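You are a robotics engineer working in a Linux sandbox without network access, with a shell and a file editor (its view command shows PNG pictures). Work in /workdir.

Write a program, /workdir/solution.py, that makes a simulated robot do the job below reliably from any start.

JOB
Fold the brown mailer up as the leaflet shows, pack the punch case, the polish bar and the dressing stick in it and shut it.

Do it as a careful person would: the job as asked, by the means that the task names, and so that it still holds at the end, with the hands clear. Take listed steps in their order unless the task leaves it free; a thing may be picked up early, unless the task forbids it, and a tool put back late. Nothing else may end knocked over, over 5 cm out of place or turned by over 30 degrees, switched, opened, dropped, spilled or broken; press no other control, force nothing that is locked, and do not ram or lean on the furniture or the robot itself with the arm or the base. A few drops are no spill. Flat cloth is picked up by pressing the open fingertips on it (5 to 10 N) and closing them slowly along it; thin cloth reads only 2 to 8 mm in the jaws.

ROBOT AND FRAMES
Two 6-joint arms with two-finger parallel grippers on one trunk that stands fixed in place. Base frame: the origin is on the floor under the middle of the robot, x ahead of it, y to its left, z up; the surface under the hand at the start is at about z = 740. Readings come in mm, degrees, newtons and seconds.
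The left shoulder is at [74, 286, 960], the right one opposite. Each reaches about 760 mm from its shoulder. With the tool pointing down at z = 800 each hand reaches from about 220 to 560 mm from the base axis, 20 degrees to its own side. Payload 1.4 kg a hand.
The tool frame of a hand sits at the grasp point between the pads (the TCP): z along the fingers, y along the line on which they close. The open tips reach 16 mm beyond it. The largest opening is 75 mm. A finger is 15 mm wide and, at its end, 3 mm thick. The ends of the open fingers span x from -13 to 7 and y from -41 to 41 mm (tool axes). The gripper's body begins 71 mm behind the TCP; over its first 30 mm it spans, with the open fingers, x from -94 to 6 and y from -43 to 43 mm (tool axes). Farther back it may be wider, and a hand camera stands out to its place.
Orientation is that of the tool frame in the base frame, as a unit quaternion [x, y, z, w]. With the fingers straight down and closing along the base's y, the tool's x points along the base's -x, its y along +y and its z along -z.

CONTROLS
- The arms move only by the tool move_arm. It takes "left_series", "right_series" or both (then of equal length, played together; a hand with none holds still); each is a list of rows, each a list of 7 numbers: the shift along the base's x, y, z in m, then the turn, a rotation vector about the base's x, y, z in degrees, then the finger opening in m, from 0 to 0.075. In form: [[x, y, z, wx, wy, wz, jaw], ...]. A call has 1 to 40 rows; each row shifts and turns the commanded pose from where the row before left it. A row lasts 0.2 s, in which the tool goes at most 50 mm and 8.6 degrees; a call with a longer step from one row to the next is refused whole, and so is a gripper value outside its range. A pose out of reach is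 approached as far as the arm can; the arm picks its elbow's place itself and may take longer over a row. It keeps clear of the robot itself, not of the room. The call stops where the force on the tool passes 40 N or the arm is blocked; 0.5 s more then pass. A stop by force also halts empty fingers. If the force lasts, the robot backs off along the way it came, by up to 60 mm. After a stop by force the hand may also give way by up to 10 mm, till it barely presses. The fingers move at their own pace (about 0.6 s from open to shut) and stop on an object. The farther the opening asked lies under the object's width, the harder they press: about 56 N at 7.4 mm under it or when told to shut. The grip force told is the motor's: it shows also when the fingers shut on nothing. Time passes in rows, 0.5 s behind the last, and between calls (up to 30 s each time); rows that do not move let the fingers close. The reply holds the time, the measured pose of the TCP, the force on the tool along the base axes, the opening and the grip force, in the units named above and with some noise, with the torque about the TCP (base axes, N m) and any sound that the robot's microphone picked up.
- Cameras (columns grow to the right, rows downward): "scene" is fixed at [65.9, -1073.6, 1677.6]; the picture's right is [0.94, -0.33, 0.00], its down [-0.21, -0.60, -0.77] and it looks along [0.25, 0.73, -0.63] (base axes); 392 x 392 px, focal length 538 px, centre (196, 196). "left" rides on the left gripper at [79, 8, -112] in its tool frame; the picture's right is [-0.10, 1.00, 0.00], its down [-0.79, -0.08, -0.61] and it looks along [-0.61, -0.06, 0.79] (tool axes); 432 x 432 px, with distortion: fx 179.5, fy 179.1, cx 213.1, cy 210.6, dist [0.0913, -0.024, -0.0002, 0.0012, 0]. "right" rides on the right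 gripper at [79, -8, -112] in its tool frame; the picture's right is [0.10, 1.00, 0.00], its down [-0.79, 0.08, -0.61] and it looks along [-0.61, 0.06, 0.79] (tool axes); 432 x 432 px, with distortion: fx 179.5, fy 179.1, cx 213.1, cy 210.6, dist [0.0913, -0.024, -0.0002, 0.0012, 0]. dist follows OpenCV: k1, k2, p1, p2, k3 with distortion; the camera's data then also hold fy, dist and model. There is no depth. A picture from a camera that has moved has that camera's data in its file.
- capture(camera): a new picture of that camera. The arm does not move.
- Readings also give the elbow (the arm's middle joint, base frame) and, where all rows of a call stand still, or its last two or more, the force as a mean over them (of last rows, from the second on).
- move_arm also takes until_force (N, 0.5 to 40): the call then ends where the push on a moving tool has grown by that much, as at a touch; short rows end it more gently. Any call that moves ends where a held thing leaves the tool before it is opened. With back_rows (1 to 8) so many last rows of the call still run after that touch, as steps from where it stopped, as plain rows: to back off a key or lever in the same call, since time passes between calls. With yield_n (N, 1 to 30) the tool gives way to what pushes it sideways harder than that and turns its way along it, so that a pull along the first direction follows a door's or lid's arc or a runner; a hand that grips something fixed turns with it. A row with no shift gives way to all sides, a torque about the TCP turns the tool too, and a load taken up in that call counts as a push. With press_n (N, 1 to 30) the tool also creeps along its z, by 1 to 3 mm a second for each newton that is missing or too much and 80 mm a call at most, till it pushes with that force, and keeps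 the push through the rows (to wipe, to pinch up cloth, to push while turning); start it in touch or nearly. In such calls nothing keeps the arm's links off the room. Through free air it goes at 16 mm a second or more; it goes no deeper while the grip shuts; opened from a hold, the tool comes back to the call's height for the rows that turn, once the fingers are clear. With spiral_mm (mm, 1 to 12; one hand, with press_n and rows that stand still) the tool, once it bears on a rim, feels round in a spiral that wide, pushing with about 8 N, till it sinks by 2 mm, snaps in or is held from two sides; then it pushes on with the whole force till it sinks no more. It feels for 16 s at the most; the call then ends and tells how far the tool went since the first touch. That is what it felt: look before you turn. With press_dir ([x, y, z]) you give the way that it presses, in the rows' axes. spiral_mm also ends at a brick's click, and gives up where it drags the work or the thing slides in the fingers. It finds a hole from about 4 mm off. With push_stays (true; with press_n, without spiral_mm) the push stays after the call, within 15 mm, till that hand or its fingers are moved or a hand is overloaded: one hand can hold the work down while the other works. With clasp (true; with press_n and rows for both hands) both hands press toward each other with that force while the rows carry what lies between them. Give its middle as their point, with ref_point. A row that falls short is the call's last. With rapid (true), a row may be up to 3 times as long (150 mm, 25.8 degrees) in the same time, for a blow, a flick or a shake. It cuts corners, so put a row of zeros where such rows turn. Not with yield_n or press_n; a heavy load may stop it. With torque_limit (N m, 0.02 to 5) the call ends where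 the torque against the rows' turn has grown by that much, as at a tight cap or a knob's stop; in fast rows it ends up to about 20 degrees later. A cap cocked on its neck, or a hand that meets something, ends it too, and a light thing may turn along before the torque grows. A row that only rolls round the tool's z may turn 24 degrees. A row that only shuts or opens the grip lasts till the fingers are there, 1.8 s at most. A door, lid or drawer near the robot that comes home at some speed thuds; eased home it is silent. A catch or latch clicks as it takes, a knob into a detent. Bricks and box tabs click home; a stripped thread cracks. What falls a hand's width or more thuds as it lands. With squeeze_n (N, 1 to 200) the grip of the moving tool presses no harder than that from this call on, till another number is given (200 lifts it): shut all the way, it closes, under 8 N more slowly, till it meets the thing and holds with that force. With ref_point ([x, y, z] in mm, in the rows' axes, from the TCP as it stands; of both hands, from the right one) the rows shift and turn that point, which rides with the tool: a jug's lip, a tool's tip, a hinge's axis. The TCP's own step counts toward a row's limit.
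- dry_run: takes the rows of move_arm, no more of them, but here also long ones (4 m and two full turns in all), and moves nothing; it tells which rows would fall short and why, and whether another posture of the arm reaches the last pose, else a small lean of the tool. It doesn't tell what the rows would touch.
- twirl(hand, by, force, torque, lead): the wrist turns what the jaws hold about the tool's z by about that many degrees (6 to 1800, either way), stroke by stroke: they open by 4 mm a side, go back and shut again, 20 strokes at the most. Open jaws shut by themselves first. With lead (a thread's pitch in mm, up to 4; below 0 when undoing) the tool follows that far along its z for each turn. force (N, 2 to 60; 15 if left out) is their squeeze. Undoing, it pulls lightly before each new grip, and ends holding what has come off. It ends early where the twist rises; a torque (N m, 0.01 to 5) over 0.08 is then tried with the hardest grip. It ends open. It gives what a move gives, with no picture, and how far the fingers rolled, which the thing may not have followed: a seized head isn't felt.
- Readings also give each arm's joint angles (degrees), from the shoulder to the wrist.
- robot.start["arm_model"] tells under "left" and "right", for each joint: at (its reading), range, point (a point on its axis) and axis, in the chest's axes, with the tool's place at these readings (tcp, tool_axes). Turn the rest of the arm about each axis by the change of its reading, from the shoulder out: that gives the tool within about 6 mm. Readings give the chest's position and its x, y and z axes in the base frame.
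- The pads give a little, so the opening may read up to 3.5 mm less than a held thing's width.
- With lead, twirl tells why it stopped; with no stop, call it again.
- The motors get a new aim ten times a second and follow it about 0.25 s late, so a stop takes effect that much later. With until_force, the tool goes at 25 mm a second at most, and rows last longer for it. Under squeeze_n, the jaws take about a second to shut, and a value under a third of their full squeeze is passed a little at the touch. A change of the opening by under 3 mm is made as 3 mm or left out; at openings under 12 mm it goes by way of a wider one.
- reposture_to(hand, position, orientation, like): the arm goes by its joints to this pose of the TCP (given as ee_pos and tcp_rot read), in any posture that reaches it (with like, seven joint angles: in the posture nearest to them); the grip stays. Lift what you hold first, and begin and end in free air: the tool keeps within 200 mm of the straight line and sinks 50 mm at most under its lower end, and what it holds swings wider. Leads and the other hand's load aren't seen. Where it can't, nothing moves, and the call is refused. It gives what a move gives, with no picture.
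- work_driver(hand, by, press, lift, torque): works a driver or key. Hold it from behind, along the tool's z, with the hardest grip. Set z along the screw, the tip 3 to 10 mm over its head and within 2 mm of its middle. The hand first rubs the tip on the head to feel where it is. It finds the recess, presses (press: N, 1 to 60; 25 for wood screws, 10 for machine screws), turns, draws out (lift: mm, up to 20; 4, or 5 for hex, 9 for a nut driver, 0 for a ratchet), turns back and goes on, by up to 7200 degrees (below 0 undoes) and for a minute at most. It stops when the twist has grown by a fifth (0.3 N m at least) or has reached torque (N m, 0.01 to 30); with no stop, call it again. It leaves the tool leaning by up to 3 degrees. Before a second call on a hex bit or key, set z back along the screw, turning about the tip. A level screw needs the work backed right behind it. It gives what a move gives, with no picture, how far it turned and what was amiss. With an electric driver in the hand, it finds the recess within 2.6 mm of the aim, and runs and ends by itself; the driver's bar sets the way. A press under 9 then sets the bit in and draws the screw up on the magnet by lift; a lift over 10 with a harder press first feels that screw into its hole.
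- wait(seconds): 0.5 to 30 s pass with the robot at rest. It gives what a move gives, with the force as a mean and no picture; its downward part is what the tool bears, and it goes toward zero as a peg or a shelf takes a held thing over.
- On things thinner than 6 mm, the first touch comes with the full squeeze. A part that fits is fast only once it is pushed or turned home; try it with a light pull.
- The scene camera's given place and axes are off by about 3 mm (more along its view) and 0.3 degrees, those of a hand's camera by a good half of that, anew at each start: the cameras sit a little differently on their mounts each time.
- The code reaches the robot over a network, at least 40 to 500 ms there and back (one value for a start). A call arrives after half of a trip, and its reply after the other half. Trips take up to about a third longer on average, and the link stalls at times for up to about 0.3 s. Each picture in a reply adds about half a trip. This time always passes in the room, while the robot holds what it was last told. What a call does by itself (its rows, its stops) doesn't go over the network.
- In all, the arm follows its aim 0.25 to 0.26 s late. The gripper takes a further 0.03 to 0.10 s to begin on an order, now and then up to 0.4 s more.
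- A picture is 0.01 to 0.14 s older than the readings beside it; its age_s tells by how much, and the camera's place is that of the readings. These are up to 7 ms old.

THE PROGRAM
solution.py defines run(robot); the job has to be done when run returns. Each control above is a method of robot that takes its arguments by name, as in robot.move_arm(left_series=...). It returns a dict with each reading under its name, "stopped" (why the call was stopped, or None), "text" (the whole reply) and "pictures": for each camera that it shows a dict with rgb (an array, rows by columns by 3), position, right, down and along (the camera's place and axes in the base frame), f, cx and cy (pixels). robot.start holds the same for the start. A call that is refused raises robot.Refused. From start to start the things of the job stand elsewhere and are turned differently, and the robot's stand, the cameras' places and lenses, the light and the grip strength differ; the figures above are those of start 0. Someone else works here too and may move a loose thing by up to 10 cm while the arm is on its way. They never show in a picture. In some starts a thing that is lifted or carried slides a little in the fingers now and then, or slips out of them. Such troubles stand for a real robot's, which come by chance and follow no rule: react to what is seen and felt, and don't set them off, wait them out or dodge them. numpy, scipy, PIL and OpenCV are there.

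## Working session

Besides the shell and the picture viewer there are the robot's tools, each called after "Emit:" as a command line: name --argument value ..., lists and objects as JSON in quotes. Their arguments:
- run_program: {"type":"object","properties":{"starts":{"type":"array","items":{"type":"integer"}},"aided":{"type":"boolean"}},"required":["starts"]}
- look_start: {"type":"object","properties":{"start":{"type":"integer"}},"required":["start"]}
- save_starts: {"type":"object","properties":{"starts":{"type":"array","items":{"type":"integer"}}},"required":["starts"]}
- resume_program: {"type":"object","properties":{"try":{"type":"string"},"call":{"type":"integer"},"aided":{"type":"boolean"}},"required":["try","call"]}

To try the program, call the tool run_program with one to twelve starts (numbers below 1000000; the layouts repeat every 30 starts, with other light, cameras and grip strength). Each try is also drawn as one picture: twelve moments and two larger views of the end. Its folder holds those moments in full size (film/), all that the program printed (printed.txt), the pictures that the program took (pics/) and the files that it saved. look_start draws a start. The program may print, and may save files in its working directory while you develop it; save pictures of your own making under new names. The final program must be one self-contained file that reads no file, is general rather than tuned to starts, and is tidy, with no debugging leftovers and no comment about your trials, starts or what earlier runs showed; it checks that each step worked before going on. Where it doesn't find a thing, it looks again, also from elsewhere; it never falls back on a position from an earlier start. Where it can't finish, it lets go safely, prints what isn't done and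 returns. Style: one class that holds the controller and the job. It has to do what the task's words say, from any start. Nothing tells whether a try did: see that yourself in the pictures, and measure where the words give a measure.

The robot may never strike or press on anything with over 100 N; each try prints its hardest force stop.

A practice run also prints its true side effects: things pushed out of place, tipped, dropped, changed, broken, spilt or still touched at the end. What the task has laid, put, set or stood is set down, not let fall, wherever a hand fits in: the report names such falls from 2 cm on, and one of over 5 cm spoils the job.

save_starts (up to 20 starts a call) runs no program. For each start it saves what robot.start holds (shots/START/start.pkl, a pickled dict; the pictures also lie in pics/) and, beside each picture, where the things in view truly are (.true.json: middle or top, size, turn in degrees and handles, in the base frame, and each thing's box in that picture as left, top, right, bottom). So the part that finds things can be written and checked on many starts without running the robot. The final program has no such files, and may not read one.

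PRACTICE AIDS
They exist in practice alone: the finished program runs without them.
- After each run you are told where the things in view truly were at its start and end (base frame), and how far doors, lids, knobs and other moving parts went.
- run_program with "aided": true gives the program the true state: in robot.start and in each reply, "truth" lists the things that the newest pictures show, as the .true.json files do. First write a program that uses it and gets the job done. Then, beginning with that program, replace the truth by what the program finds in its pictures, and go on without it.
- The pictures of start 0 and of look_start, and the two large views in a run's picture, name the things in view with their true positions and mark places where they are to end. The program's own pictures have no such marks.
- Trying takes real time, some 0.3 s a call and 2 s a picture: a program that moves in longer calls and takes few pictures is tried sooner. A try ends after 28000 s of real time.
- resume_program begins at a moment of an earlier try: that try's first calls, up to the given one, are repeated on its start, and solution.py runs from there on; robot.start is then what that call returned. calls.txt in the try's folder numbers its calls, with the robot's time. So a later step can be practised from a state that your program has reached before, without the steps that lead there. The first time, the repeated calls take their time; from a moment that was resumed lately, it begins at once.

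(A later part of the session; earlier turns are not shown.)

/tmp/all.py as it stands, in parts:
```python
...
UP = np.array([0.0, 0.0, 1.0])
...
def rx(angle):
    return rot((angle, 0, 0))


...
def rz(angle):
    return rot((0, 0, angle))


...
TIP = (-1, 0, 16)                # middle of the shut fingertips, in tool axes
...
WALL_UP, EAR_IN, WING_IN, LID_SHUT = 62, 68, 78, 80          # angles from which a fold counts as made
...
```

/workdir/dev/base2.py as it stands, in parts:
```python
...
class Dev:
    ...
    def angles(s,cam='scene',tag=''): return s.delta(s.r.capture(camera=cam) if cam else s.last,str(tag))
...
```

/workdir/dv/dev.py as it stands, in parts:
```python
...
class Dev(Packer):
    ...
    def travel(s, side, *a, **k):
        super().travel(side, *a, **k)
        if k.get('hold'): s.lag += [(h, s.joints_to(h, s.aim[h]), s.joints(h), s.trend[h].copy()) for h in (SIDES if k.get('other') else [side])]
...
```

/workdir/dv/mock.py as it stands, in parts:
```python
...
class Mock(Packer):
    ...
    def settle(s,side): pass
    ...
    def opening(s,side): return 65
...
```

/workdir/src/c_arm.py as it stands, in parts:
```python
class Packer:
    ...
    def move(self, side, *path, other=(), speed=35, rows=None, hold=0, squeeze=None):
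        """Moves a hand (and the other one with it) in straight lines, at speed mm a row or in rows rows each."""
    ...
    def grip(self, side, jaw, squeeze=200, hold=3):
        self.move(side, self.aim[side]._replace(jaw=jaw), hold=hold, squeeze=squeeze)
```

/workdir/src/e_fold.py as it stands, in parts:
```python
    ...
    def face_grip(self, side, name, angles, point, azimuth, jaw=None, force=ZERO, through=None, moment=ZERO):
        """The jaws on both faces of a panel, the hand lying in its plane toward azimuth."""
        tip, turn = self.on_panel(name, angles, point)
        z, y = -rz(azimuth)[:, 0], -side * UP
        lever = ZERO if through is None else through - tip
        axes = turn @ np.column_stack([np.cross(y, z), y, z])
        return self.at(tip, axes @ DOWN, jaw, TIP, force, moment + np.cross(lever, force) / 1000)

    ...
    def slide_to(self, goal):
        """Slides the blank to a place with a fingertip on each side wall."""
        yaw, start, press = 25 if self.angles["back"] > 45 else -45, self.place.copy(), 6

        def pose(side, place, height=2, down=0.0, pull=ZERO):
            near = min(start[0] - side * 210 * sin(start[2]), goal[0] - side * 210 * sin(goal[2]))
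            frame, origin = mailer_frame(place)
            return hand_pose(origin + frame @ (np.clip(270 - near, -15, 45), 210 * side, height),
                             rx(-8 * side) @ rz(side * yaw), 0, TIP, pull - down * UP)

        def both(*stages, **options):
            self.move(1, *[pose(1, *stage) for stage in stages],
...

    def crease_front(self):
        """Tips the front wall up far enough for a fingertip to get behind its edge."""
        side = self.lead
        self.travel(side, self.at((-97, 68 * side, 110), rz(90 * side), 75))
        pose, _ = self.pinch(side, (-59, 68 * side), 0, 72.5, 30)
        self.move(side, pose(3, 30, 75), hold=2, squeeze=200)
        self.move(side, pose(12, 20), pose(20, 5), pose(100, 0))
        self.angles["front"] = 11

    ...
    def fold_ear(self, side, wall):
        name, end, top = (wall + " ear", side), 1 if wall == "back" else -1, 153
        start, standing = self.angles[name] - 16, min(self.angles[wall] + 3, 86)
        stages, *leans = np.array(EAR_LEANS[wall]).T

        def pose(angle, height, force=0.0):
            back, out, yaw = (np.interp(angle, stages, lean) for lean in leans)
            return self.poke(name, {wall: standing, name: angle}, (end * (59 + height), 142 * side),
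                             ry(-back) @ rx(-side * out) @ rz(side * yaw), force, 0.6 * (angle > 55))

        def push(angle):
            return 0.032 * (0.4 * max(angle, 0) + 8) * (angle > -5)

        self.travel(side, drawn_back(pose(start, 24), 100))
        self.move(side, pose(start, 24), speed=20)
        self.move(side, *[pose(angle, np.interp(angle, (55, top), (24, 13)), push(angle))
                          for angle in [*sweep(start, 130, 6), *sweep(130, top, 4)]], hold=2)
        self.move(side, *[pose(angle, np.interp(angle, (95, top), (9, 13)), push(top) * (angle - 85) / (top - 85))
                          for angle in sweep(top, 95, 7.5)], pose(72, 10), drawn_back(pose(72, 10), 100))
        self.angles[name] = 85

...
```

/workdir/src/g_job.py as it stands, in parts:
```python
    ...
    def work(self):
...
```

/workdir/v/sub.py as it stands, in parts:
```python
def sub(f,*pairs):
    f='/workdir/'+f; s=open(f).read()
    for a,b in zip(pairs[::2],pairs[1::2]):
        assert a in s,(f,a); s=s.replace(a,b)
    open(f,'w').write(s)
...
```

```bash
cd /workdir && cat src/f_pack.py src/g_job.py dv/dev.py dv/r2.py res.sh lc.sh mv.sh mk.sh
```

```text
    # ------------------------------------------------------------------------------------- packing

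    def needed_floor(self):
        """The cells that the mailer and the hands at work on it will sweep."""
        if self.locked:
            return abs(CELLS[..., 1] - self.place[1]) < 170
        stops = [self.place, *self.stations.values()]
        middle = [name for name in PANELS if name == "base" or name[0] in ("outer", "top", "inner")]
        outlines = [outline for start, end, names in zip(stops, stops[1:], (PANELS, PANELS, middle))
                    for u in np.linspace(0, 1, 8) for outline in footprint(start + u * (end - start), names)]
        beside = np.array([(-60, -315), (-60, 315), (75, 315), (75, -315)]) + stops[-1][:2]
        return on_map([*outlines, beside], 10) | (abs(CELLS[..., 1] - stops[-1][1]) < 170)

    def spot_for(self, name, packs):
        """The nearest place in easy reach and out of the way that a pack can be slid to, and how dear that is."""
        here, side = packs[name], self.side_of(name)
        others = [pack_outline(other, place) for other, place in packs.items() if other != name]
        shape = np.uint8(on_map([pack_outline(name, np.array([*CELLS[15, 15, :2], here[2]]))])[:31, :31])
        mailer = footprint(self.place, ["base"] if self.locked else PANELS)
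        passable = cv2.erode(np.float32(self.floor & ~on_map(others + mailer)), shape)
        free = cv2.erode(np.uint8(self.floor & ~self.needed_floor() & ~on_map(others, 22)), shape) > 0
        reach = norm((CELLS - arm_foot(side))[..., :2])
        spots = CELLS[free & (reach > 245) & (reach < 480) & (CELLS[..., 1] * side > 225)][:, :2]
        if not len(spots):
            return here, 1e4
        ways = here[:2] + np.linspace(0, 1, 30)[:, None] * (spots[:, None] - here[:2])
        blocked = 1 - sample(passable, (ways - CELLS[0, 0, :2])[..., ::-1] / CELL).mean(1)
        costs = norm(spots - here[:2]) * (1 + 10 * blocked)
        return np.r_[spots[costs.argmin()], here[2]], costs.min()

    def pack_in_the_way(self):
        """The pack that is best slid aside first, and where to; None when the blank has room."""
        plans = []
        for order in permutations(self.packs):
            packs, total = dict(self.packs), 0
            for name in order:
                packs[name], cost = self.spot_for(name, packs)
                total += cost
            plans.append((total, [(name, packs[name]) for name in order
                                  if norm(packs[name] - self.packs[name]) > 16 and self.tries["slide the " + name] < 3]))
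        return next(iter(min(plans, key=lambda plan: plan[0])[1]), None)

    def slide_pack(self, name, spot):
        """Slides a pack over the table with a fingertip on it, a little behind its middle lest it tip."""
        side, way, top = self.side_of(name), unit(spot[:2] - self.packs[name][:2]), PACKS[name][2]
        start, end = self.packs[name][:2] - 4 * way, spot[:2] - 4 * way

        def pose(point, height, press=0.0, pull=0.0):
            turn = self.leaning_toward(side, point)
            corner = np.clip(-1 + 100 * turn[2, 0], -9, 7)
            return hand_pose((*point, TABLE + height), turn, 0, (corner, 0, 16), np.r_[pull * way, -press])

        self.travel(side, drawn_back(pose(start, top), 70))
        self.move(side, pose(start, top + 10))
        self.settle(side)
        self.move(side, pose(start, top), pose(start, top, 5), pose(start, top, 5, 2), rows=3)
        for share in sweep(0, 1, 50 / norm(end - start)):
            point = start + share * (end - start)
            self.move(side, pose(point, top, 5, 2), speed=12)
            if self.pose(side).tcp[2] < self.aim[side].tcp[2] - 10:
                break
        self.move(side, pose(point, top), pose(point, top + 15), drawn_back(pose(point, top), 70))
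        self.packs[name] = np.r_[point, spot[2]]
        self.look_for(name)

    def pick(self, name):
        """Grips a pack across its width and lifts it.  Tells whether it is held."""
        side, (x, y, yaw), width = self.side_of(name), self.packs[name], PACKS[name][1]
        out = np.array([x, y, 960]) - arm_foot(side)
        along = bearing(*out[:2]) - 12 * side
        turn = rz((yaw - along + 90) % 180 - 90 + along)

        def pose(height, jaw=None):
            nearer = unit(out) * np.interp(norm(out), (400, 495), (0, 0.8)) * max(0, height - 25)
            return hand_pose(np.array([x, y, TABLE + height]) - nearer, turn, jaw, ON_PACK)

        self.travel(side, pose(80, width + 26))
        self.move(side, pose(25))
        self.settle(side)
        self.move(side, pose(3), speed=12, hold=1)
        self.grip(side, 0, 20, 5)
        if not self.holds(side, name):
            self.grip(side, width + 26)
        self.move(side, pose(18), pose(110), speed=25, hold=1)
        return self.holds(side, name)

    def holds(self, side, name):
        return abs(self.opening(side) - PACKS[name][1]) < 4

    def pack(self, name):
        """Lays a pack in the box, on those before it, where the hand has room beside the lid."""
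        self.look_for(name)
        spot = self.spot_for(name, self.packs)[0]
        if norm(spot - self.packs[name]) > 16:
            self.slide_pack(name, spot)
        side, width, lean = self.side_of(name), PACKS[name][1], 13
        level = 2 * HALF + sum(PACKS[other][2] for other in self.packed)

        def pose(above, jaw=None):
            turn = ry(-lean) @ rz(-90 * side)
            return drawn_back(self.at((12, 0, level + 3 + width / 2 * sin(lean)), turn, jaw, ON_PACK), above)

        way_in = [self.at((-30, 280 * side, 130), ry(-lean) @ rz(-50 * side), None, ON_PACK),
                  self.at((-50, 160 * side, 120), ry(-lean) @ rz(-70 * side), None, ON_PACK), pose(115 - level)]
        if not self.pick(name):
            return
        self.travel(side, *way_in)
        if self.holds(side, name):
            self.move(side, pose(12), speed=25)
            self.settle(side)
            self.move(side, pose(-1), speed=5, hold=2)
            self.grip(side, width + 10, hold=4)
            self.move(side, pose(110 - level), speed=25, hold=1)
        if self.sees_inside(side, name, level):
            self.packed.append(name)
            del self.packs[name]
        self.travel(side, self.at((-40, 160 * side, 140), ry(-lean) @ rz(-60 * side)))

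    # ------------------------------------------------------------------------------------- the job

    def get_ready(self):
        """Finds the blank, the arms' errors, the free table and the packs, and chooses where to work."""
        for _ in range(3):
            shots = self.survey()
            if self.calibrate(shots):
                break
        else:
            raise RuntimeError("the flat mailer is not to be seen")
        views = [self.view(shot) for shot in shots]
        self.floor = map_floor(views, self.place)
        for name in PACKS:
            score, self.packs[name] = max(find_pack(view, name, self.floor) for view in views)
            self.packs[name] = np.array(self.packs[name] if score > 0.6 else self.place)
            self.look_for(name)
        ahead = CELLS[:, 0, 0][self.floor[:, abs(CELLS[0, :, 1]) < 150].mean(1) > 0.6]
        edge, end = ahead[0], ahead[np.argmax(np.diff(ahead, append=9999) > 30)]
        taken = CELLS[0, :, 1][self.floor[abs(CELLS[:, 0, 0] - 395) < 70].mean(0) < 0.7]
        middle = max(0, taken[taken < 0].max(initial=-600) + 340) + min(0, taken[taken > 0].min(initial=600) - 320)
        self.lead = side = 1 if self.place[1] - 3 * self.place[2] + 10 * middle > 0 else -1
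        self.stations = {"front": np.array([max(min(385, end - 318), edge + 135), 40 * side, -22 * side]),
                         "back": np.array([max(min(355, end - 322), edge + 70), 45 * side, -4 * side]),
                         "sides": np.array([390, middle, 0])}

    def at_station(self, station, what, action):
        """The step itself if the blank lies where it is done, else the slide that takes it there."""
        off = self.place - self.stations[station]
        if self.locked or (norm(off[:2]) < 16 and abs(off[2]) < 4.5):
            return what, action
        return f"slide the blank to where I {what}", lambda: self.slide_to(self.stations[station])

    def next_step(self):
        """The first step of the leaflet that is not done as things stand: its name and how it is done."""
        angles = self.angles
        if not self.locked and angles["front"] < WALL_UP:
            if angles["front"] >= 6:
                return self.at_station("front", "raise the front wall", self.raise_front)
            if aside := self.pack_in_the_way():
                return "slide the " + aside[0], lambda: self.slide_pack(*aside)
            return self.at_station("front", "crease the front wall", self.crease_front)
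        if not self.locked and angles["back"] < WALL_UP:
            return self.at_station("back", "raise the back wall", self.raise_back)
        loose = [side for side in SIDES if side not in self.locked]
        for side in loose:
            if min(angles["front ear", side], angles["back ear", side]) < EAR_IN:
                return self.at_station("sides", f"fold the {HAND[side]} ears in", lambda: self.fold_ears(side))
        if loose:
            side, rolling = loose[-1], f"roll the {HAND[loose[-1]]} wall in"
            for wall in ("back", "front"):
                standing = f"stand the {wall} wall up"
                if not self.locked and angles[wall] < 83 and self.tries[standing] <= self.tries[rolling]:
                    return standing, lambda: self.set_upright(side, wall)
            return self.at_station("sides", rolling, lambda: self.roll_side(side))
        for name in PACKS:
            if name not in self.packed:
                return "pack the " + name, lambda: self.pack(name)
        if angles["lid"] > LID_SHUT:
            return None
        for side in SIDES:
            if angles["wing", side] < WING_IN:
                return f"bend the {HAND[side]} wing", lambda: self.fold_wing(side)
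        if angles["tuck"] < 28:
            return "bend the tuck flap", self.bend_tuck
        return "shut the lid", self.shut_lid

    def let_go(self):
        """Takes the load off both hands, opens them and draws them clear."""
        for side in SIDES:
            self.take_over(side)
            here = self.aim[side]
            if here.tcp[2] < TABLE + 170 or self.opening(side) > 1:
                self.grip(side, min(75, self.opening(side) + 15))
                self.move(side, drawn_back(self.aim[side], 90), speed=20)

    def work(self):
        self.get_ready()
        while step := self.next_step():
            what, action = step
            self.tries[what] += 1
            if self.tries[what] > 5:
                raise RuntimeError(f"I cannot {what}")
            try:
                action()
            except (RuntimeError, self.robot.Refused) as trouble:
                print(f"While I {what}: {trouble}")
                self.let_go()
            self.withdraw()
            self.look()


import pickle, builtins, time, traceback, sys
np.set_printoptions(precision=1, suppress=True, linewidth=200)
_LOG = []
def log(*a):
    _LOG or _LOG.append(open('log.txt', 'w')); builtins.print(*a, file=_LOG[0], flush=True)
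def short(n): return n if isinstance(n, str) else 'lr'[n[1] < 0] + ''.join(w[:2] for w in n[0].split())
def crease_of(name):
    side = 1 if 'left' in name else -1 if 'right' in name else 0
    for key in ('front ear', 'back ear', 'wing', 'outer', 'top', 'inner', 'tuck', 'lid', 'front', 'back'):
        if key in name: return (key, side) if side else key
def read_truth(things):
    T = {t['name']: t for t in things}; m = T.get('brown mailer')
    place = m and np.array([*m['centre'][:2], (m['yaw'] + 270) % 360 - 180])
    angles = {crease_of(n): t['now'] for n, t in T.items() if 'now' in t and 'mailer' in n}
    packs = {n: np.array([*t['centre'], t['yaw'], t['tilt']]) for n, t in T.items() if n in PACKS}
    return place, angles, packs, m and m['tilt']
class Spy:
    def __init__(s, robot): s.r = robot; s.start = robot.start; s.Refused = robot.Refused; s.n = 0; s.place = None; s.angles = dict(FLAT); s.packs = {}; s.told = dict(FLAT); s.toldplace = np.zeros(3); s.t = 0; s.take(s.start)
    def take(s, r):
        s.t = r.get('time', s.t)
        if 'truth' not in r: return
        place, angles, packs, tilt = read_truth(r['truth']); s.angles.update(angles); s.packs.update(packs); s.tilt = tilt
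        if place is not None: s.place = place
        ch = [f'{short(k)}={v:.0f}' for k, v in s.angles.items() if abs(v - s.told[k]) > 2.5]
        s.told.update({k: v for k, v in s.angles.items() if abs(v - s.told[k]) > 2.5})
        if s.place is not None and abs((s.place - s.toldplace) * [1, 1, 2]).max() > 3: s.toldplace = s.place; ch.append(f'm={s.place.astype(int)}')
        if tilt and tilt > 3: ch.append(f'tilt={tilt}')
        if ch: log(f'   > {s.n}', *ch)
    def __getattr__(s, name):
        def call(**k):
            r = getattr(s.r, name)(**k); s.n += 1; s.take(r)
            extra = [l[:110] for l in r['text'].split('\n') if l and not l.startswith(('stops so far', 'left_', 'right_', 'chest', 'time', 'left joints', 'right joints'))]
            if name != 'capture' and extra: log(f'   !! {s.n}', extra)
            return r
        return call
class Dev(Packer):
    def __init__(s, robot):
        s.record = []; s.lag = []; s.scenes = []; s.looks = []; s.gauge = None; s.states = {}; s.moves = open('moves.txt', 'w'); super().__init__(Spy(robot))
    def shoot(s, side):
        shot = super().shoot(side); r = s.robot
        s.record.append(dict(n=r.n, side=side, q=shot[1], mount=shot[3:], meta={k: v for k, v in shot[2].items() if k != 'rgb'}, png=cv2.imencode('.png', shot[2]['rgb'])[1], truth=(r.place, dict(r.angles), dict(r.packs)), belief=(s.place.copy(), dict(s.angles)), error=s.error, jaw=s.opening(side), where=[f.name for f in traceback.extract_stack()[-7:-1]]))
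        return shot
    def travel(s, side, *a, **k):
        super().travel(side, *a, **k)
        if k.get('hold'): s.lag += [(h, s.joints_to(h, s.aim[h]), s.joints(h), s.trend[h].copy()) for h in (SIDES if k.get('other') else [side])]
    EXTRA = [(360, 230, 930, 10, 22, -75), (290, 130, 900, 25, 15, -20)]
    def calibrate(s, shots):
        ok = super().calibrate(shots); s.gauge = (s.place.copy(), s.robot.place.copy()); log('cal', ok, s.place, s.robot.place); return ok
    def mapped(s, p):
        a, b = s.gauge; d = a[2] - b[2]; return np.r_[rz(d)[:2, :2] @ (p[:2] - b[:2]) + a[:2], p[2] + d]
    STOP, LIMIT = (), 9
    KEEP = 'error aim sent trend trim clicks place angles packs packed locked lead stations floor tries gauge'.split()
    def snapshot(s):
        d = {k: getattr(s, k) for k in s.KEEP}; d['aim'] = {h: tuple(p) for h, p in s.aim.items()}; r = s.robot
        s.states[r.n] = pickle.dumps((d, (r.n, r.place, r.angles, r.packs)))
    def restore(s, blob):
        import base64, zlib
        d, (r) = pickle.loads(zlib.decompress(base64.b64decode(blob))); s.__dict__.update(d); s.aim = {h: Pose(*p) for h, p in s.aim.items()}
        s.robot.n, s.robot.place, s.robot.angles, s.robot.packs = r; s.get_ready = lambda: None
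    def play(s, steps, squeeze=None):
        st = [f for f in traceback.extract_stack()[:-1] if f.name not in ('move', 'travel', 'play', 'work', '<lambda>', 'both', 'run')]
        try: super().play(steps, squeeze)
        finally:
            back = rz(-s.place[2]); out = []
            for h in steps:
                p, a = s.pose(h), steps[h][-1]; tip = lambda p: back @ (p.tcp + p.axes @ TIP - mailer_frame(s.place)[1])
                out.append(f"{HAND[h][0]} at{tip(a).round().astype(int)} e{tip(p) - tip(a)} r{(back @ rot_vector(p.axes @ a.axes.T)).round().astype(int)} F{(back @ s.reading[HAND[h] + '_force']).round().astype(int)} j{s.opening(h):.0f}")
            s.moves.write(re.sub(r'\[ ', '[', re.sub(' +', ' ', f"{s.robot.n} {st[-1].name}:{st[-1].lineno} " + ' '.join(out))) + '\n'); s.moves.flush()
    def next_step(s):
        s.snapshot(); st = super().next_step(); log(f'== {s.robot.n} t={s.robot.t:.0f}', st and st[0])
        return None if st and (any(w in st[0] for w in s.STOP) or s.tries[st[0]] >= s.LIMIT) else st
    def look_for(s, name):
        super().look_for(name); t = s.robot.packs.get(name); log('   pack', name[:5], s.packs[name], 'true', t)
    def scene(s):
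        p = s.robot.capture(camera='scene')['pictures']['scene']
        s.scenes.append(dict(n=s.robot.n, meta={k: v for k, v in p.items() if k != 'rgb'}, png=cv2.imencode('.png', p['rgb'])[1]))
    def look(s):
        first = len(s.record); shots = [s.shoot(side) for side in SIDES]; s.scene()
        for spec in s.EXTRA:
            s.travel(1, posture(1, *spec), other=[posture(-1, *spec)], hold=2); shots += [s.shoot(side) for side in SIDES]
        if s.EXTRA: s.withdraw()
        truth = s.mapped(s.robot.place); was = s.place; s.angles = dict(s.robot.angles)
        s.place, fitted = fit_mailer([s.view(x) for x in shots], truth, s.angles, dict.fromkeys(CREASES, 2), (5, 3, 3))
        log('   look', s.place, 'off truth', s.place - truth, 'moved', s.place - was)
        s.looks.append(dict(first=first, count=len(shots), place=s.place, truth=truth, locked=list(s.locked), packed=list(s.packed))); s.save()
    def save(s): pickle.dump(dict(record=s.record, lag=s.lag, error=s.error, scenes=s.scenes, looks=s.looks, gauge=s.gauge, floor=s.floor, stations=s.stations, lead=s.lead, states=s.states), open('rec.pkl', 'wb'))
def run(robot):
    d = Dev(robot)
    try:
        if 'STATE' in globals(): d.restore(STATE)
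        else: d.scene()
        job(d); log('DONE', dict(d.tries))
    except Exception: log(traceback.format_exc()[-300:]); d.let_go()
    finally: d.save()
def job(d): d.work()
#!/bin/bash
# res.sh RUN CALL [extra files]: build for resume_program
cd /workdir; python3 -c "
import pickle,zlib,base64
R=pickle.load(open('runs/$1/rec.pkl','rb')); print('STATE =',repr(base64.b64encode(zlib.compress(R['states'][$2])).decode()))" > v/state.py
./mk.sh src/*.py dv/dev.py dv/r2.py v/state.py "${@:3}"
#!/bin/bash
# lc.sh RUN [first_call last_call]: compact log
cd /workdir; f=$(ls -d runs/${1}/ | tail -1); python3 - "$f" "${2:-0}" "${3:-99999}" "${4:-1}" <<'PY'
import sys,re
f,a,b,det=sys.argv[1],int(sys.argv[2]),int(sys.argv[3]),int(sys.argv[4]); n=0; out=[]
for l in open(f+'log.txt'):
    m=re.match(r'\s*(>|==|!!) (\d+)',l)
    if m: n=int(m[2])
    if not a<=n<=b: continue
    l=re.sub(r'\s+',' ',l.strip()).replace('[ ','[')
    if l.startswith('>'):
        if det: out.append(l[2:]+'|')
    elif l.startswith('=='): out.append('\n'+l+': ')
    else: out.append(l[:150]+'|')
print(''.join(out))
PY
#!/bin/bash
# mv.sh RUN a b: moves and truth changes between two calls
cd /workdir; (cat runs/$1/moves.txt; grep -E '^ +(>|!!)' runs/$1/log.txt | sed -E 's/^ +(>|!!) ([0-9]+)/\2   =>/' | cut -c1-120) | awk -v a=$2 -v b=$3 '$1>=a && $1<=b' | sort -s -n -k1,1
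#!/bin/bash
cd /workdir; cat "$@" > solution.py; python3 -c "import ast;ast.parse(open('solution.py').read())"
```

```bash
cd /workdir && cat > v/p.py <<'EOF'
exec(open('v/sub.py').read())
sub('src/e_fold.py',
'''        yaw, start, press = 25 if self.angles["back"] > 45 else -45, self.place.copy(), 6
''','''        start, press = self.place.copy(), 7
''',
'rx(-8 * side) @ rz(side * yaw), 0, TIP, pull - down * UP)','rx(-8 * side) @ rz(-45 * side), 0, TIP, pull - down * UP)',
'''        """Slides the blank to a place with a fingertip on each side wall."""''','''        """Slides the flat blank to a place with a fingertip on each side wall."""''',
'''    def crease_front(self):''','''    def carry_to(self, goal):
        """Takes the blank to a place by its standing front wall."""
        side = self.lead

        def pose(wall, jaw=None, out=0):
            return self.face_grip(side, "front", {"front": wall}, (-104 - out, 40 * side), 180, jaw)

        self.travel(side, pose(self.angles["front"], 50, 75))
        self.move(side, pose(self.angles["front"]), speed=20)
        self.grip(side, 0, hold=4)
        if self.opening(side) > 1:
            self.place = np.array(goal, float)
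            self.move(side, pose(88), speed=12, hold=1)
            self.settle(side)
            self.angles["front"] = 84
        self.grip(side, 30, hold=2)
        self.move(side, pose(88, None, 75))

    def crease_front(self):''',
'''start, standing = self.angles[name] - 16, min(self.angles[wall] + 3, 86)''','''start, standing = self.angles[name] - 40, min(self.angles[wall], 84)''',
)
sub('src/g_job.py',
'''        self.stations = {"front": np.array([max(min(385, end - 318), edge + 135), 40 * side, -22 * side]),''',
'''        swing = np.interp(end, (640, 690), (32, 22))
        self.stations = {"front": np.array([max(min(385, end - 340 + swing), edge + 135), 40 * side, -swing * side]),''',
'''        return f"slide the blank to where I {what}", lambda: self.slide_to(self.stations[station])''',
'''        shift = self.carry_to if self.angles["front"] > WALL_UP else self.slide_to
        return f"take the blank to where I {what}", lambda: shift(self.stations[station])''')
EOF
python3 v/p.py && cat > v/j.py <<'EOF'
def job(d):
    d.EXTRA=[]; d.LIMIT=3; d.work()
EOF
./mk.sh src/*.py dv/dev.py dv/r2.py v/j.py; cat dv/mock.py; cat v/sub.py
```

```text
# usage: mock.py layout [lead]  -- offline run of the job with a perfect robot: joint room and clearances
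exec(open('/workdir/dv/lib.py').read())
import traceback
class Robot:
    Refused=KeyError
    def __init__(s,n): s.start=start_of(n); s.r=dict(s.start,stopped=None,text='click'); s.n=0; s.rows=0
    def move_arm(s,**k):
        s.n+=1
        for side,h in HAND.items():
            p=np.array(s.r[h+'_ee_pos']); R=Rotation.from_quat(s.r[h+'_tcp_rot'])
            assert len(k.get(h+'_series',[]))<=40
            for row in k.get(h+'_series',[]):
                assert norm(row[:3])<0.05 and norm(row[3:6])<8.6
                p=p+np.array(row[:3])*1000; R=Rotation.from_rotvec(row[3:6],degrees=True)*R; s.r[h+'_gripper_width']=row[6]*1000
                note(f'{h[0]} joint',joint_room(side,Pose(p,R.as_matrix()))+1)
            s.r[h+'_ee_pos']=list(p); s.r[h+'_tcp_rot']=list(R.as_quat())
        s.rows+=max(len(k.get(h+'_series',[])) for h in HAND.values()); return dict(s.r)
NOTES={}
def note(k,v):
    if v<6:
        w=[f for f in traceback.extract_stack() if f.filename=='/tmp/all.py' and f.name not in ('work','<lambda>','play','move','travel','grip','both')]
        key='/'.join(f'{f.name}:{f.lineno}' for f in w[-2:]); d=NOTES.setdefault(key,{}); d[k]=min(d.get(k,9),round(v))
class Mock(Packer):
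    free=False
    def settle(s,side): pass
    def look(s): pass
    def survey(s): return []
    def look_for(s,name):
        try: super().look_for(name)
        except StopIteration: pass
    def shoot(s,side): raise StopIteration
    def sees_inside(s,*a): return True
    def holds(s,*a): return True
    def opening(s,side): return 65
    def travel(s,*a,**k): s.free=True; super().travel(*a,**k); s.free=False
    def play(s,steps,squeeze=None):
        N=max(map(len,steps.values())); F=panel_frames(s.place,s.angles)
        for i in sorted({*range(0,N,2),N-1}):
            C={h:cloud(h,steps[h][min(i,len(steps[h])-1)] if h in steps else s.aim[h]) for h in SIDES}
            for h in steps:
                for k,P in C[h].items():
                    if k=='finger' and not s.free: continue
                    note(f'{HAND[h][0]} {k}/table',P[:,2].min()-TABLE); note(f'{HAND[h][0]} {k}/robot',body_gap(P)+25)
                    for n in PANELS: note(f'{HAND[h][0]} {k}/{short(n)}',pdist(P,n,F))
                    Q=P[(abs(P[:,1])<230)&(P[:,2]<1000)]
                    if len(Q): note(f'{HAND[h][0]} {k}/leaflet',s.end-(Q[:,0]-0.4*(Q[:,2]-TABLE)).max())
            note('hands',hands_gap(C)-12)
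        super().play(steps,squeeze)
    def get_ready(s):
        n=int(sys.argv[1]); s.place,T=layout(n); s.packs={k:np.array([*T[k]['centre'][:2],T[k]['yaw']]) for k in PACKS}
        edge=int(sys.argv[3]) if len(sys.argv)>3 else 180; s.end=end=edge+520; s.floor=(CELLS[...,0]>edge)&(CELLS[...,0]<end)&(abs(CELLS[...,1])<480)
        s.lead=side=int(sys.argv[2]); s.withdraw()
        for k in PACKS: s.look_for(k)
        s.stations={"front":np.array([max(min(385,end-318),edge+135),40*side,-22*side]),"back":np.array([max(min(355,end-322),edge+70),45*side,-4*side]),"sides":np.array([390,0,0])}
    def press_tabs(s,side):
        s.angles.update({(k,side):90 for k in ('outer','top','inner','front ear','back ear')},front=88,back=88); super().press_tabs(side)
r=Robot(int(sys.argv[1])); m=Mock(r); m.work()
for k,v in NOTES.items(): print(k,' '.join(f'{a}={b}' for a,b in v.items()))
print(dict(m.tries),r.n,r.rows)
def sub(f,*pairs):
    f='/workdir/'+f; s=open(f).read()
    for a,b in zip(pairs[::2],pairs[1::2]):
        assert a in s,(f,a); s=s.replace(a,b)
    open(f,'w').write(s)
def put(f,first,after,text):
    f='/workdir/'+f; s=open(f).read(); a=s.index(first); b=s.index(after,a+1) if after else len(s); open(f,'w').write(s[:a]+text+s[b:])
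```

Emit:
run_program --starts '[2,7,20,13]' --aided true

```text
start 2: the program ran to its end; ended at 399 s after 237 calls; force stops 3, the hardest at 45 N; side effects: parcel punches on the floor; parcel right back ear is still touched; parcel flap is still touched; picture: runs/081_start2/film.png
truly, at the start (base frame, mm): brown mailer middle [352.0, -17.0, 741.0], turned -116.0 degrees; punch case middle [459.0, 291.0, 748.0], turned 7.0 degrees; brown mailer inside top [356.0, -19.0, 743.0], turned -116.0 degrees; polish bar middle [301.0, -379.0, 748.0], turned 70.0 degrees; dressing stick middle [567.0, -321.0, 748.0], turned -73.0 degrees; brown mailer front wall middle [266.0, 24.0, 741.0], turned to -0.0 degrees (shut 90.0, open 0.0); brown mailer right back ear middle [384.0, -167.0, 741.0], turned to 0.0 degrees (shut 90.0, open 0.0); brown mailer right wall top middle [276.0, -175.0, 741.0], turned to 0.0 degrees (shut 90.0, open 0.0); brown mailer right outer wall middle [293.0, -139.0, 741.0], turned to -0.0 degrees (shut 90.0, open 0.0); brown mailer right inner wall middle [259.0, -210.0, 741.0], turned to 0.0 degrees (shut 90.0, open 0.0); brown mailer left front ear middle [320.0, 133.0, 741.0], turned to -0.0 degrees (shut 90.0, open 0.0); brown mailer right lid wing middle [473.0, -202.0, 741.0], turned to 0.0 degrees (shut 90.0, open 0.0); brown mailer right front ear middle [214.0, -86.0, 741.0], turned to -0.0 degrees (shut 90.0, open 0.0); brown mailer left outer wall middle [410.0, 105.0, 741.0], turned to -0.0 degrees (shut 90.0, open 0.0); brown mailer back wall middle [438.0, -58.0, 741.0], turned to -0.0 degrees (shut 90.0, open 0.0); brown mailer left wall top middle [428.0, 141.0, 741.0], turned to 0.0 degrees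 (shut 90.0, open 0.0)
truly, at the end (base frame, mm): brown mailer middle [269.0, 258.0, 744.0], turned 128.0 degrees; brown mailer inside top [265.0, 255.0, 745.0], turned 128.0 degrees; polish bar middle [301.0, -379.0, 748.0], turned 70.0 degrees; dressing stick middle [542.0, -321.0, 748.0], turned -73.0 degrees; brown mailer left lid wing middle [337.0, 169.0, 861.0], turned to 0.1 degrees (shut 90.0, open 0.0); brown mailer tuck flap middle [295.0, 283.0, 941.0], turned to -0.3 degrees (shut 90.0, open 0.0); brown mailer lid middle [266.0, 258.0, 860.0], turned to -1.9 degrees (shut 90.0, open 0.0); brown mailer left front ear middle [398.0, 206.0, 781.0], turned to -8.6 degrees (shut 90.0, open 0.0); brown mailer left back ear middle [308.0, 134.0, 777.0], turned to -7.6 degrees (shut 90.0, open 0.0); brown mailer front wall middle [320.0, 299.0, 781.0], turned to 78.3 degrees (shut 90.0, open 0.0); brown mailer left outer wall middle [353.0, 152.0, 746.0], turned to -0.2 degrees (shut 90.0, open 0.0); brown mailer back wall middle [235.0, 232.0, 775.0], turned to 118.2 degrees (shut 90.0, open 0.0); brown mailer left wall top middle [377.0, 121.0, 746.0], turned to 0.8 degrees (shut 90.0, open 0.0); brown mailer left inner wall middle [402.0, 90.0, 748.0], turned to 0.9 degrees (shut 90.0, open 0.0); brown mailer right lid wing middle [192.0, 344.0, 860.0], turned to -11.8 degrees (shut 90.0, open 0.0); brown mailer right back ear middle [160.0, 327.0, 772.0], turned to 2.2 degrees (shut 90.0, open 0.0)
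truly, parts that move: brown mailer front wall turns from 90 (shut) to 0 (open) degrees: -0 at the start, -0 to 147.4 on the way, 78.3 at the end; brown mailer right back ear turns from 90 (shut) to 0 (open) degrees: 0 at the start, -36.5 to 5.3 on the way, 2.2 at the end; brown mailer right wall top turns from 90 (shut) to 0 (open) degrees: 0 at the start, -0.1 to 2.1 on the way, 1.6 at the end; brown mailer right outer wall turns from 90 (shut) to 0 (open) degrees: -0 at the start, -0.4 to 5.6 on the way, -0 at the end; brown mailer right inner wall turns from 90 (shut) to 0 (open) degrees: 0 at the start, 0 to 1 on the way, 0.7 at the end; brown mailer left front ear turns from 90 (shut) to 0 (open) degrees: -0 at the start, -22.7 to 0.1 on the way, -8.6 at the end; brown mailer right lid wing turns from 90 (shut) to 0 (open) degrees: 0 at the start, -35.6 to 1.2 on the way, -11.8 at the end; brown mailer right front ear turns from 90 (shut) to 0 (open) degrees: -0 at the start, -22.7 to -0 on the way, -6 at the end
While I take the blank to where I raise the front wall: the arm was stopped: stopped in row 13 (left hand): the force on the tool passed its limit at 40 N (the readings are from after the stop); the commanded pose is now the measured one
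While I take the blank to where I raise the front wall: the arm was stopped: stopped in row 12 (left hand): the force on the tool passed its limit at 42 N (the readings are from after the stop); the commanded pose is now the measured one
While I take the blank to where I raise the front wall: the arm was stopped: stopped in row 12 (left hand): the force on the tool passed its limit at 45 N (the readings are from after the stop); the commanded pose is now the measured one

start 7: the program ran to its end; ended at 485 s after 265 calls; force stops 1, the hardest at 40 N; side effects: none; picture: runs/081_start7/film.png
truly, at the start (base frame, mm): brown mailer middle [411.0, -13.0, 741.0], turned -62.0 degrees; punch case middle [592.0, 372.0, 748.0], turned -73.0 degrees; brown mailer inside top [414.0, -12.0, 743.0], turned -62.0 degrees; polish bar middle [364.0, -326.0, 748.0], turned 78.0 degrees; dressing stick middle [617.0, -187.0, 748.0], turned -50.0 degrees; brown mailer left outer wall middle [348.0, 106.0, 741.0], turned to -0.0 degrees (shut 90.0, open 0.0); brown mailer left wall top middle [329.0, 141.0, 741.0], turned to 0.0 degrees (shut 90.0, open 0.0); brown mailer left inner wall middle [311.0, 176.0, 741.0], turned to 0.0 degrees (shut 90.0, open 0.0); brown mailer left front ear middle [271.0, 50.0, 741.0], turned to -0.0 degrees (shut 90.0, open 0.0); brown mailer left back ear middle [437.0, 138.0, 741.0], turned to 0.0 degrees (shut 90.0, open 0.0); brown mailer right front ear middle [384.0, -165.0, 741.0], turned to -0.0 degrees (shut 90.0, open 0.0); brown mailer front wall middle [327.0, -58.0, 741.0], turned to -0.0 degrees (shut 90.0, open 0.0); brown mailer back wall middle [495.0, 31.0, 741.0], turned to -0.0 degrees (shut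 90.0, open 0.0); brown mailer left lid wing middle [525.0, 176.0, 741.0], turned to 0.0 degrees (shut 90.0, open 0.0); brown mailer right wall top middle [493.0, -168.0, 741.0], turned to 0.0 degrees (shut 90.0, open 0.0); brown mailer right outer wall middle [474.0, -133.0, 741.0], turned to -0.0 degrees (shut 90.0, open 0.0)
truly, at the end (base frame, mm): brown mailer middle [513.0, -194.0, 761.0], turned 35.0 degrees; punch case middle [542.0, 349.0, 748.0], turned -75.0 degrees; brown mailer inside top [510.0, -190.0, 761.0], turned 35.0 degrees; polish bar middle [372.0, -453.0, 748.0], turned 63.0 degrees; dressing stick middle [536.0, -347.0, 748.0], turned -66.0 degrees; brown mailer left front ear middle [450.0, -316.0, 813.0], turned to -6.4 degrees (shut 90.0, open 0.0); brown mailer left outer wall middle [402.0, -270.0, 765.0], turned to 7.6 degrees (shut 90.0, open 0.0); brown mailer left wall top middle [368.0, -291.0, 770.0], turned to 0.6 degrees (shut 90.0, open 0.0); brown mailer left back ear middle [361.0, -189.0, 746.0], turned to -0.8 degrees (shut 90.0, open 0.0); brown mailer left inner wall middle [336.0, -312.0, 775.0], turned to 0.7 degrees (shut 90.0, open 0.0); brown mailer left lid wing middle [313.0, -107.0, 750.0], turned to -12.5 degrees (shut 90.0, open 0.0); brown mailer front wall middle [548.0, -244.0, 815.0], turned to 63.5 degrees (shut 90.0, open 0.0); brown mailer back wall middle [460.0, -118.0, 747.0], turned to 25.2 degrees (shut 90.0, open 0.0); brown mailer tuck flap middle [355.0, 32.0, 764.0], turned to -1.2 degrees (shut 90.0, open 0.0); brown mailer lid middle [406.0, -42.0, 756.0], turned to -1.8 degrees (shut 90.0, open 0.0); brown mailer right lid wing middle [500.0, 24.0, 757.0], turned to 0.1 degrees (shut 90.0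, open 0.0)
truly, parts that move: brown mailer left outer wall turns from 90 (shut) to 0 (open) degrees: -0 at the start, -0.2 to 24.2 on the way, 7.6 at the end; brown mailer left wall top turns from 90 (shut) to 0 (open) degrees: 0 at the start, -0.1 to 0.6 on the way, 0.6 at the end; brown mailer left inner wall turns from 90 (shut) to 0 (open) degrees: 0 at the start, 0 to 0.8 on the way, 0.7 at the end; brown mailer left front ear turns from 90 (shut) to 0 (open) degrees: -0 at the start, -16.8 to -0 on the way, -6.4 at the end; brown mailer left back ear turns from 90 (shut) to 0 (open) degrees: 0 at the start, -36.3 to 5.7 on the way, -0.8 at the end; brown mailer right front ear turns from 90 (shut) to 0 (open) degrees: -0 at the start, -16.8 to 0.1 on the way, -5.7 at the end; brown mailer front wall turns from 90 (shut) to 0 (open) degrees: -0 at the start, -0 to 144.8 on the way, 63.5 at the end; brown mailer back wall turns from 90 (shut) to 0 (open) degrees: -0 at the start, -0 to 148.8 on the way, 25.2 at the end
While I take the blank to where I raise the front wall: the arm was stopped: stopped in row 9 (left hand): the force on the tool passed its limit at 40 N (the readings are from after the stop); the commanded pose is now the measured one

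start 20: the program ran to its end; ended at 363 s after 244 calls; force stops 1, the hardest at 44 N; side effects: none; picture: runs/081_start20/film.png
truly, at the start (base frame, mm): brown mailer middle [243.0, -102.0, 741.0], turned -86.0 degrees; punch case middle [418.0, 185.0, 748.0], turned -93.0 degrees; brown mailer inside top [247.0, -102.0, 743.0], turned -86.0 degrees; polish bar middle [504.0, -272.0, 748.0], turned -170.0 degrees; dressing stick middle [561.0, -359.0, 748.0], turned -176.0 degrees; brown mailer left outer wall middle [235.0, 33.0, 741.0], turned to -0.0 degrees (shut 90.0, open 0.0); brown mailer left back ear middle [330.0, 25.0, 741.0], turned to 0.0 degrees (shut 90.0, open 0.0); brown mailer left wall top middle [232.0, 72.0, 741.0], turned to 0.0 degrees (shut 90.0, open 0.0); brown mailer left inner wall middle [230.0, 111.0, 741.0], turned to 0.0 degrees (shut 90.0, open 0.0); brown mailer back wall middle [339.0, -96.0, 741.0], turned to -0.0 degrees (shut 90.0, open 0.0); brown mailer left front ear middle [142.0, 13.0, 741.0], turned to -0.0 degrees (shut 90.0, open 0.0); brown mailer left lid wing middle [425.0, 24.0, 741.0], turned to 0.0 degrees (shut 90.0, open 0.0); brown mailer front wall middle [148.0, -108.0, 741.0], turned to -0.0 degrees (shut 90.0, open 0.0); brown mailer right wall top middle [254.0, -277.0, 741.0], turned to 0.0 degrees (shut 90.0, open 0.0); brown mailer right inner wall middle [257.0, -316.0, 741.0], turned to 0.0 degrees (shut 90.0, open 0.0); brown mailer lid middle [432.0, -90.0, 741.0], turned to -0.0 degrees (shut 90.0, open 0.0)
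truly, at the end (base frame, mm): brown mailer middle [317.0, -266.0, 751.0], turned 57.0 degrees; punch case middle [528.0, 264.0, 748.0], turned -68.0 degrees; brown mailer inside top [314.0, -264.0, 753.0], turned 57.0 degrees; polish bar middle [337.0, -409.0, 748.0], turned -143.0 degrees; dressing stick middle [543.0, -362.0, 748.0], turned -172.0 degrees; brown mailer right front ear middle [449.0, -205.0, 775.0], turned to -4.7 degrees (shut 90.0, open 0.0); brown mailer front wall middle [383.0, -306.0, 783.0], turned to 59.6 degrees (shut 90.0, open 0.0); brown mailer right outer wall middle [390.0, -152.0, 745.0], turned to 0.7 degrees (shut 90.0, open 0.0); brown mailer right wall top middle [411.0, -119.0, 743.0], turned to 0.7 degrees (shut 90.0, open 0.0); brown mailer right back ear middle [303.0, -113.0, 744.0], turned to 1.3 degrees (shut 90.0, open 0.0); brown mailer back wall middle [237.0, -214.0, 750.0], turned to -0.4 degrees (shut 90.0, open 0.0); brown mailer right inner wall middle [433.0, -86.0, 743.0], turned to 0.6 degrees (shut 90.0, open 0.0); brown mailer left front ear middle [321.0, -410.0, 786.0], turned to -10.8 degrees (shut 90.0, open 0.0); brown mailer right lid wing middle [219.0, -68.0, 743.0], turned to 1.7 degrees (shut 90.0, open 0.0); brown mailer left outer wall middle [245.0, -379.0, 757.0], turned to -1.0 degrees (shut 90.0, open 0.0); brown mailer lid middle [158.0, -164.0, 748.0], turned to 0.0 degrees (shut 90.0, open 0.0)
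truly, parts that move: brown mailer left outer wall turns from 90 (shut) to 0 (open) degrees: -0 at the start, -2.6 to 8.7 on the way, -1 at the end; brown mailer left back ear turns from 90 (shut) to 0 (open) degrees: 0 at the start, 0 to 4.1 on the way, 0.9 at the end; brown mailer left wall top turns from 90 (shut) to 0 (open) degrees: 0 at the start, -0.1 to 1.1 on the way, 0.2 at the end; brown mailer left inner wall turns from 90 (shut) to 0 (open) degrees: 0 at the start, 0 to 1.1 on the way, 1.1 at the end; brown mailer back wall turns from 90 (shut) to 0 (open) degrees: -0 at the start, -1 to 2.4 on the way, -0.4 at the end; brown mailer left front ear turns from 90 (shut) to 0 (open) degrees: -0 at the start, -52.6 to -0 on the way, -10.8 at the end; brown mailer left lid wing turns from 90 (shut) to 0 (open) degrees: 0 at the start, 0 to 2.3 on the way, 1.3 at the end; brown mailer front wall turns from 90 (shut) to 0 (open) degrees: -0 at the start, -0 to 146.3 on the way, 59.6 at the end
While I take the blank to where I raise the front wall: the arm was stopped: stopped in row 8 (right hand): the force on the tool passed its limit at 44 N (the readings are from after the stop); the commanded pose is now the measured one
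While I take the blank to where I raise the front wall: the arm was stopped: stopped in row 1 (left hand): the arm was blocked (arm near the other arm); the commanded pose is now the measured one

start 13: the program ran to its end; ended at 426 s after 264 calls; force stops 2, the hardest at 44 N; side effects: none; picture: runs/081_start13/film.png
truly, at the start (base frame, mm): brown mailer middle [325.0, 58.0, 741.0], turned -63.0 degrees; punch case middle [437.0, 341.0, 748.0], turned -48.0 degrees; brown mailer inside top [329.0, 60.0, 743.0], turned -63.0 degrees; polish bar middle [485.0, -182.0, 748.0], turned 54.0 degrees; dressing stick middle [390.0, -254.0, 748.0], turned -82.0 degrees; scrap tray middle [395.0, -470.0, 755.0], turned -88.0 degrees; brown mailer left front ear middle [186.0, 123.0, 741.0], turned to -0.0 degrees (shut 90.0, open 0.0); brown mailer front wall middle [241.0, 15.0, 741.0], turned to -0.0 degrees (shut 90.0, open 0.0); brown mailer left outer wall middle [263.0, 178.0, 741.0], turned to -0.0 degrees (shut 90.0, open 0.0); new grindstone middle [415.0, -660.0, 821.0], turned -90.0 degrees; brown mailer left wall top middle [245.0, 214.0, 741.0], turned to 0.0 degrees (shut 90.0, open 0.0); brown mailer left back ear middle [353.0, 209.0, 741.0], turned to 0.0 degrees (shut 90.0, open 0.0); brown mailer back wall middle [410.0, 102.0, 741.0], turned to -0.0 degrees (shut 90.0, open 0.0); brown mailer left inner wall middle [227.0, 249.0, 741.0], turned to 0.0 degrees (shut 90.0, open 0.0); brown mailer right front ear middle [297.0, -93.0, 741.0], turned to -0.0 degrees (shut 90.0, open 0.0); brown mailer right outer wall middle [387.0, -62.0, 741.0], turned to -0.0 degrees (shut 90.0, open 0.0)
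truly, at the end (base frame, mm): brown mailer middle [433.0, -181.0, 742.0], turned 47.0 degrees; punch case middle [477.0, 361.0, 748.0], turned -46.0 degrees; brown mailer inside top [430.0, -178.0, 743.0], turned 47.0 degrees; polish bar middle [475.0, -334.0, 748.0], turned 77.0 degrees; dressing stick middle [280.0, -458.0, 748.0], turned -82.0 degrees; brown mailer front wall middle [484.0, -228.0, 776.0], turned to 73.4 degrees (shut 90.0, open 0.0); brown mailer left front ear middle [403.0, -318.0, 774.0], turned to -5.5 degrees (shut 90.0, open 0.0); brown mailer back wall middle [363.0, -116.0, 742.0], turned to -0.0 degrees (shut 90.0, open 0.0); brown mailer left back ear middle [282.0, -206.0, 742.0], turned to 1.2 degrees (shut 90.0, open 0.0); brown mailer left outer wall middle [342.0, -280.0, 742.0], turned to -0.0 degrees (shut 90.0, open 0.0); brown mailer left wall top middle [315.0, -309.0, 742.0], turned to 0.9 degrees (shut 90.0, open 0.0); brown mailer left lid wing middle [217.0, -136.0, 742.0], turned to 1.3 degrees (shut 90.0, open 0.0); brown mailer lid middle [294.0, -52.0, 742.0], turned to 0.0 degrees (shut 90.0, open 0.0); brown mailer left inner wall middle [288.0, -338.0, 743.0], turned to 1.0 degrees (shut 90.0, open 0.0); brown mailer right lid wing middle [372.0, 32.0, 742.0], turned to 1.2 degrees (shut 90.0, open 0.0); brown mailer right front ear middle [569.0, -141.0, 774.0], turned to -6.8 degrees (shut 90.0, open 0.0)
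truly, parts that move: brown mailer left front ear turns from 90 (shut) to 0 (open) degrees: -0 at the start, -19 to -0 on the way, -5.5 at the end; brown mailer front wall turns from 90 (shut) to 0 (open) degrees: -0 at the start, -0 to 145.8 on the way, 73.4 at the end; brown mailer left outer wall turns from 90 (shut) to 0 (open) degrees: -0 at the start, -0.7 to 10.5 on the way, -0 at the end; brown mailer left wall top turns from 90 (shut) to 0 (open) degrees: 0 at the start, -0.2 to 1.1 on the way, 0.9 at the end; brown mailer left back ear turns from 90 (shut) to 0 (open) degrees: 0 at the start, 0 to 4.5 on the way, 1.2 at the end; brown mailer back wall turns from 90 (shut) to 0 (open) degrees: -0 at the start, -0.1 to 0.7 on the way, -0 at the end; brown mailer left inner wall turns from 90 (shut) to 0 (open) degrees: 0 at the start, 0 to 1 on the way, 1 at the end; brown mailer right front ear turns from 90 (shut) to 0 (open) degrees: -0 at the start, -19 to -0 on the way, -6.8 at the end
While I take the blank to where I raise the front wall: the arm was stopped: stopped in row 7 (right hand): the force on the tool passed its limit at 44 N (the readings are from after the stop); the commanded pose is now the measured one
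While I take the blank to where I raise the front wall: the arm was stopped: stopped in row 8 (right hand): the force on the tool passed its limit at 42 N (the readings are from after the stop); the commanded pose is now the measured one
```

```bash
cd /workdir && python3 - <<'EOF'
exec(open('v/sub.py').read())
sub('dv/mock.py','''np.array([max(min(385,end-318),edge+135),40*side,-22*side])''','''np.array([max(min(385,end-340+np.interp(end,(640,690),(32,22))),edge+135),40*side,-np.interp(end,(640,690),(32,22))*side])''')
EOF
python3 dv/mock.py 2 1 | grep -E 'carry' ; ./mv.sh 081_start2 0 999 | grep -A3 carry | head -8; python3 - <<'EOF'
exec(open('/workdir/v/sub.py').read())
sub('src/e_fold.py','''return self.face_grip(side, "front", {"front": wall}, (-104 - out, 40 * side), 180, jaw)''','''return self.face_grip(-side, "front", {"front": wall}, (-104 - out, 40 * side), 180, jaw)''')
EOF
echo; for a in "2 1 125" "2 -1 125" "2 1 280"; do python3 dv/mock.py $a | grep -E 'carry|crease_front|raise_front|fold_ear'; echo; done
```

```text
carry_to:929 l joint=-11
carry_to:932 l joint=-11
carry_to:933 l joint=-11
carry_to:924 l joint=-5
carry_to:925 l joint=-5
carry_to:926 l joint=-4
133 carry_to:920 l at[-70 40 121] e[-0.1 -0.1 -2.1] r[0 0 0] F[-1 0 1] j50
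134 carry_to:921 l at[-63 40 46] e[-2.1 -1.5 -1.3] r[0 0 0] F[0 2 2] j50
135 grip:725 l at[-63 40 46] e[-1.2 -0.7 -2.9] r[0 0 0] F[2 0 1] j2
136 carry_to:925 l at[-61 40 46] e[3.1 0.6 -1. ] r[0 0 -1] F[2 0 -2] j2
136   => m=[355  53  -5]
137 settle:722 l at[-61 40 46] e[2.3 0.8 -0.5] r[0 0 -1] F[2 0 0] j2
138 settle:722 l at[-61 40 46] e[1.3 1.8 -0.8] r[0 0 -1] F[2 0 -2] j2
--

raise_front:970 hands=5
raise_front:971 hands=5

raise_front:970 hands=5
raise_front:971 hands=5

raise_front:970 hands=5
raise_front:971 hands=5
```

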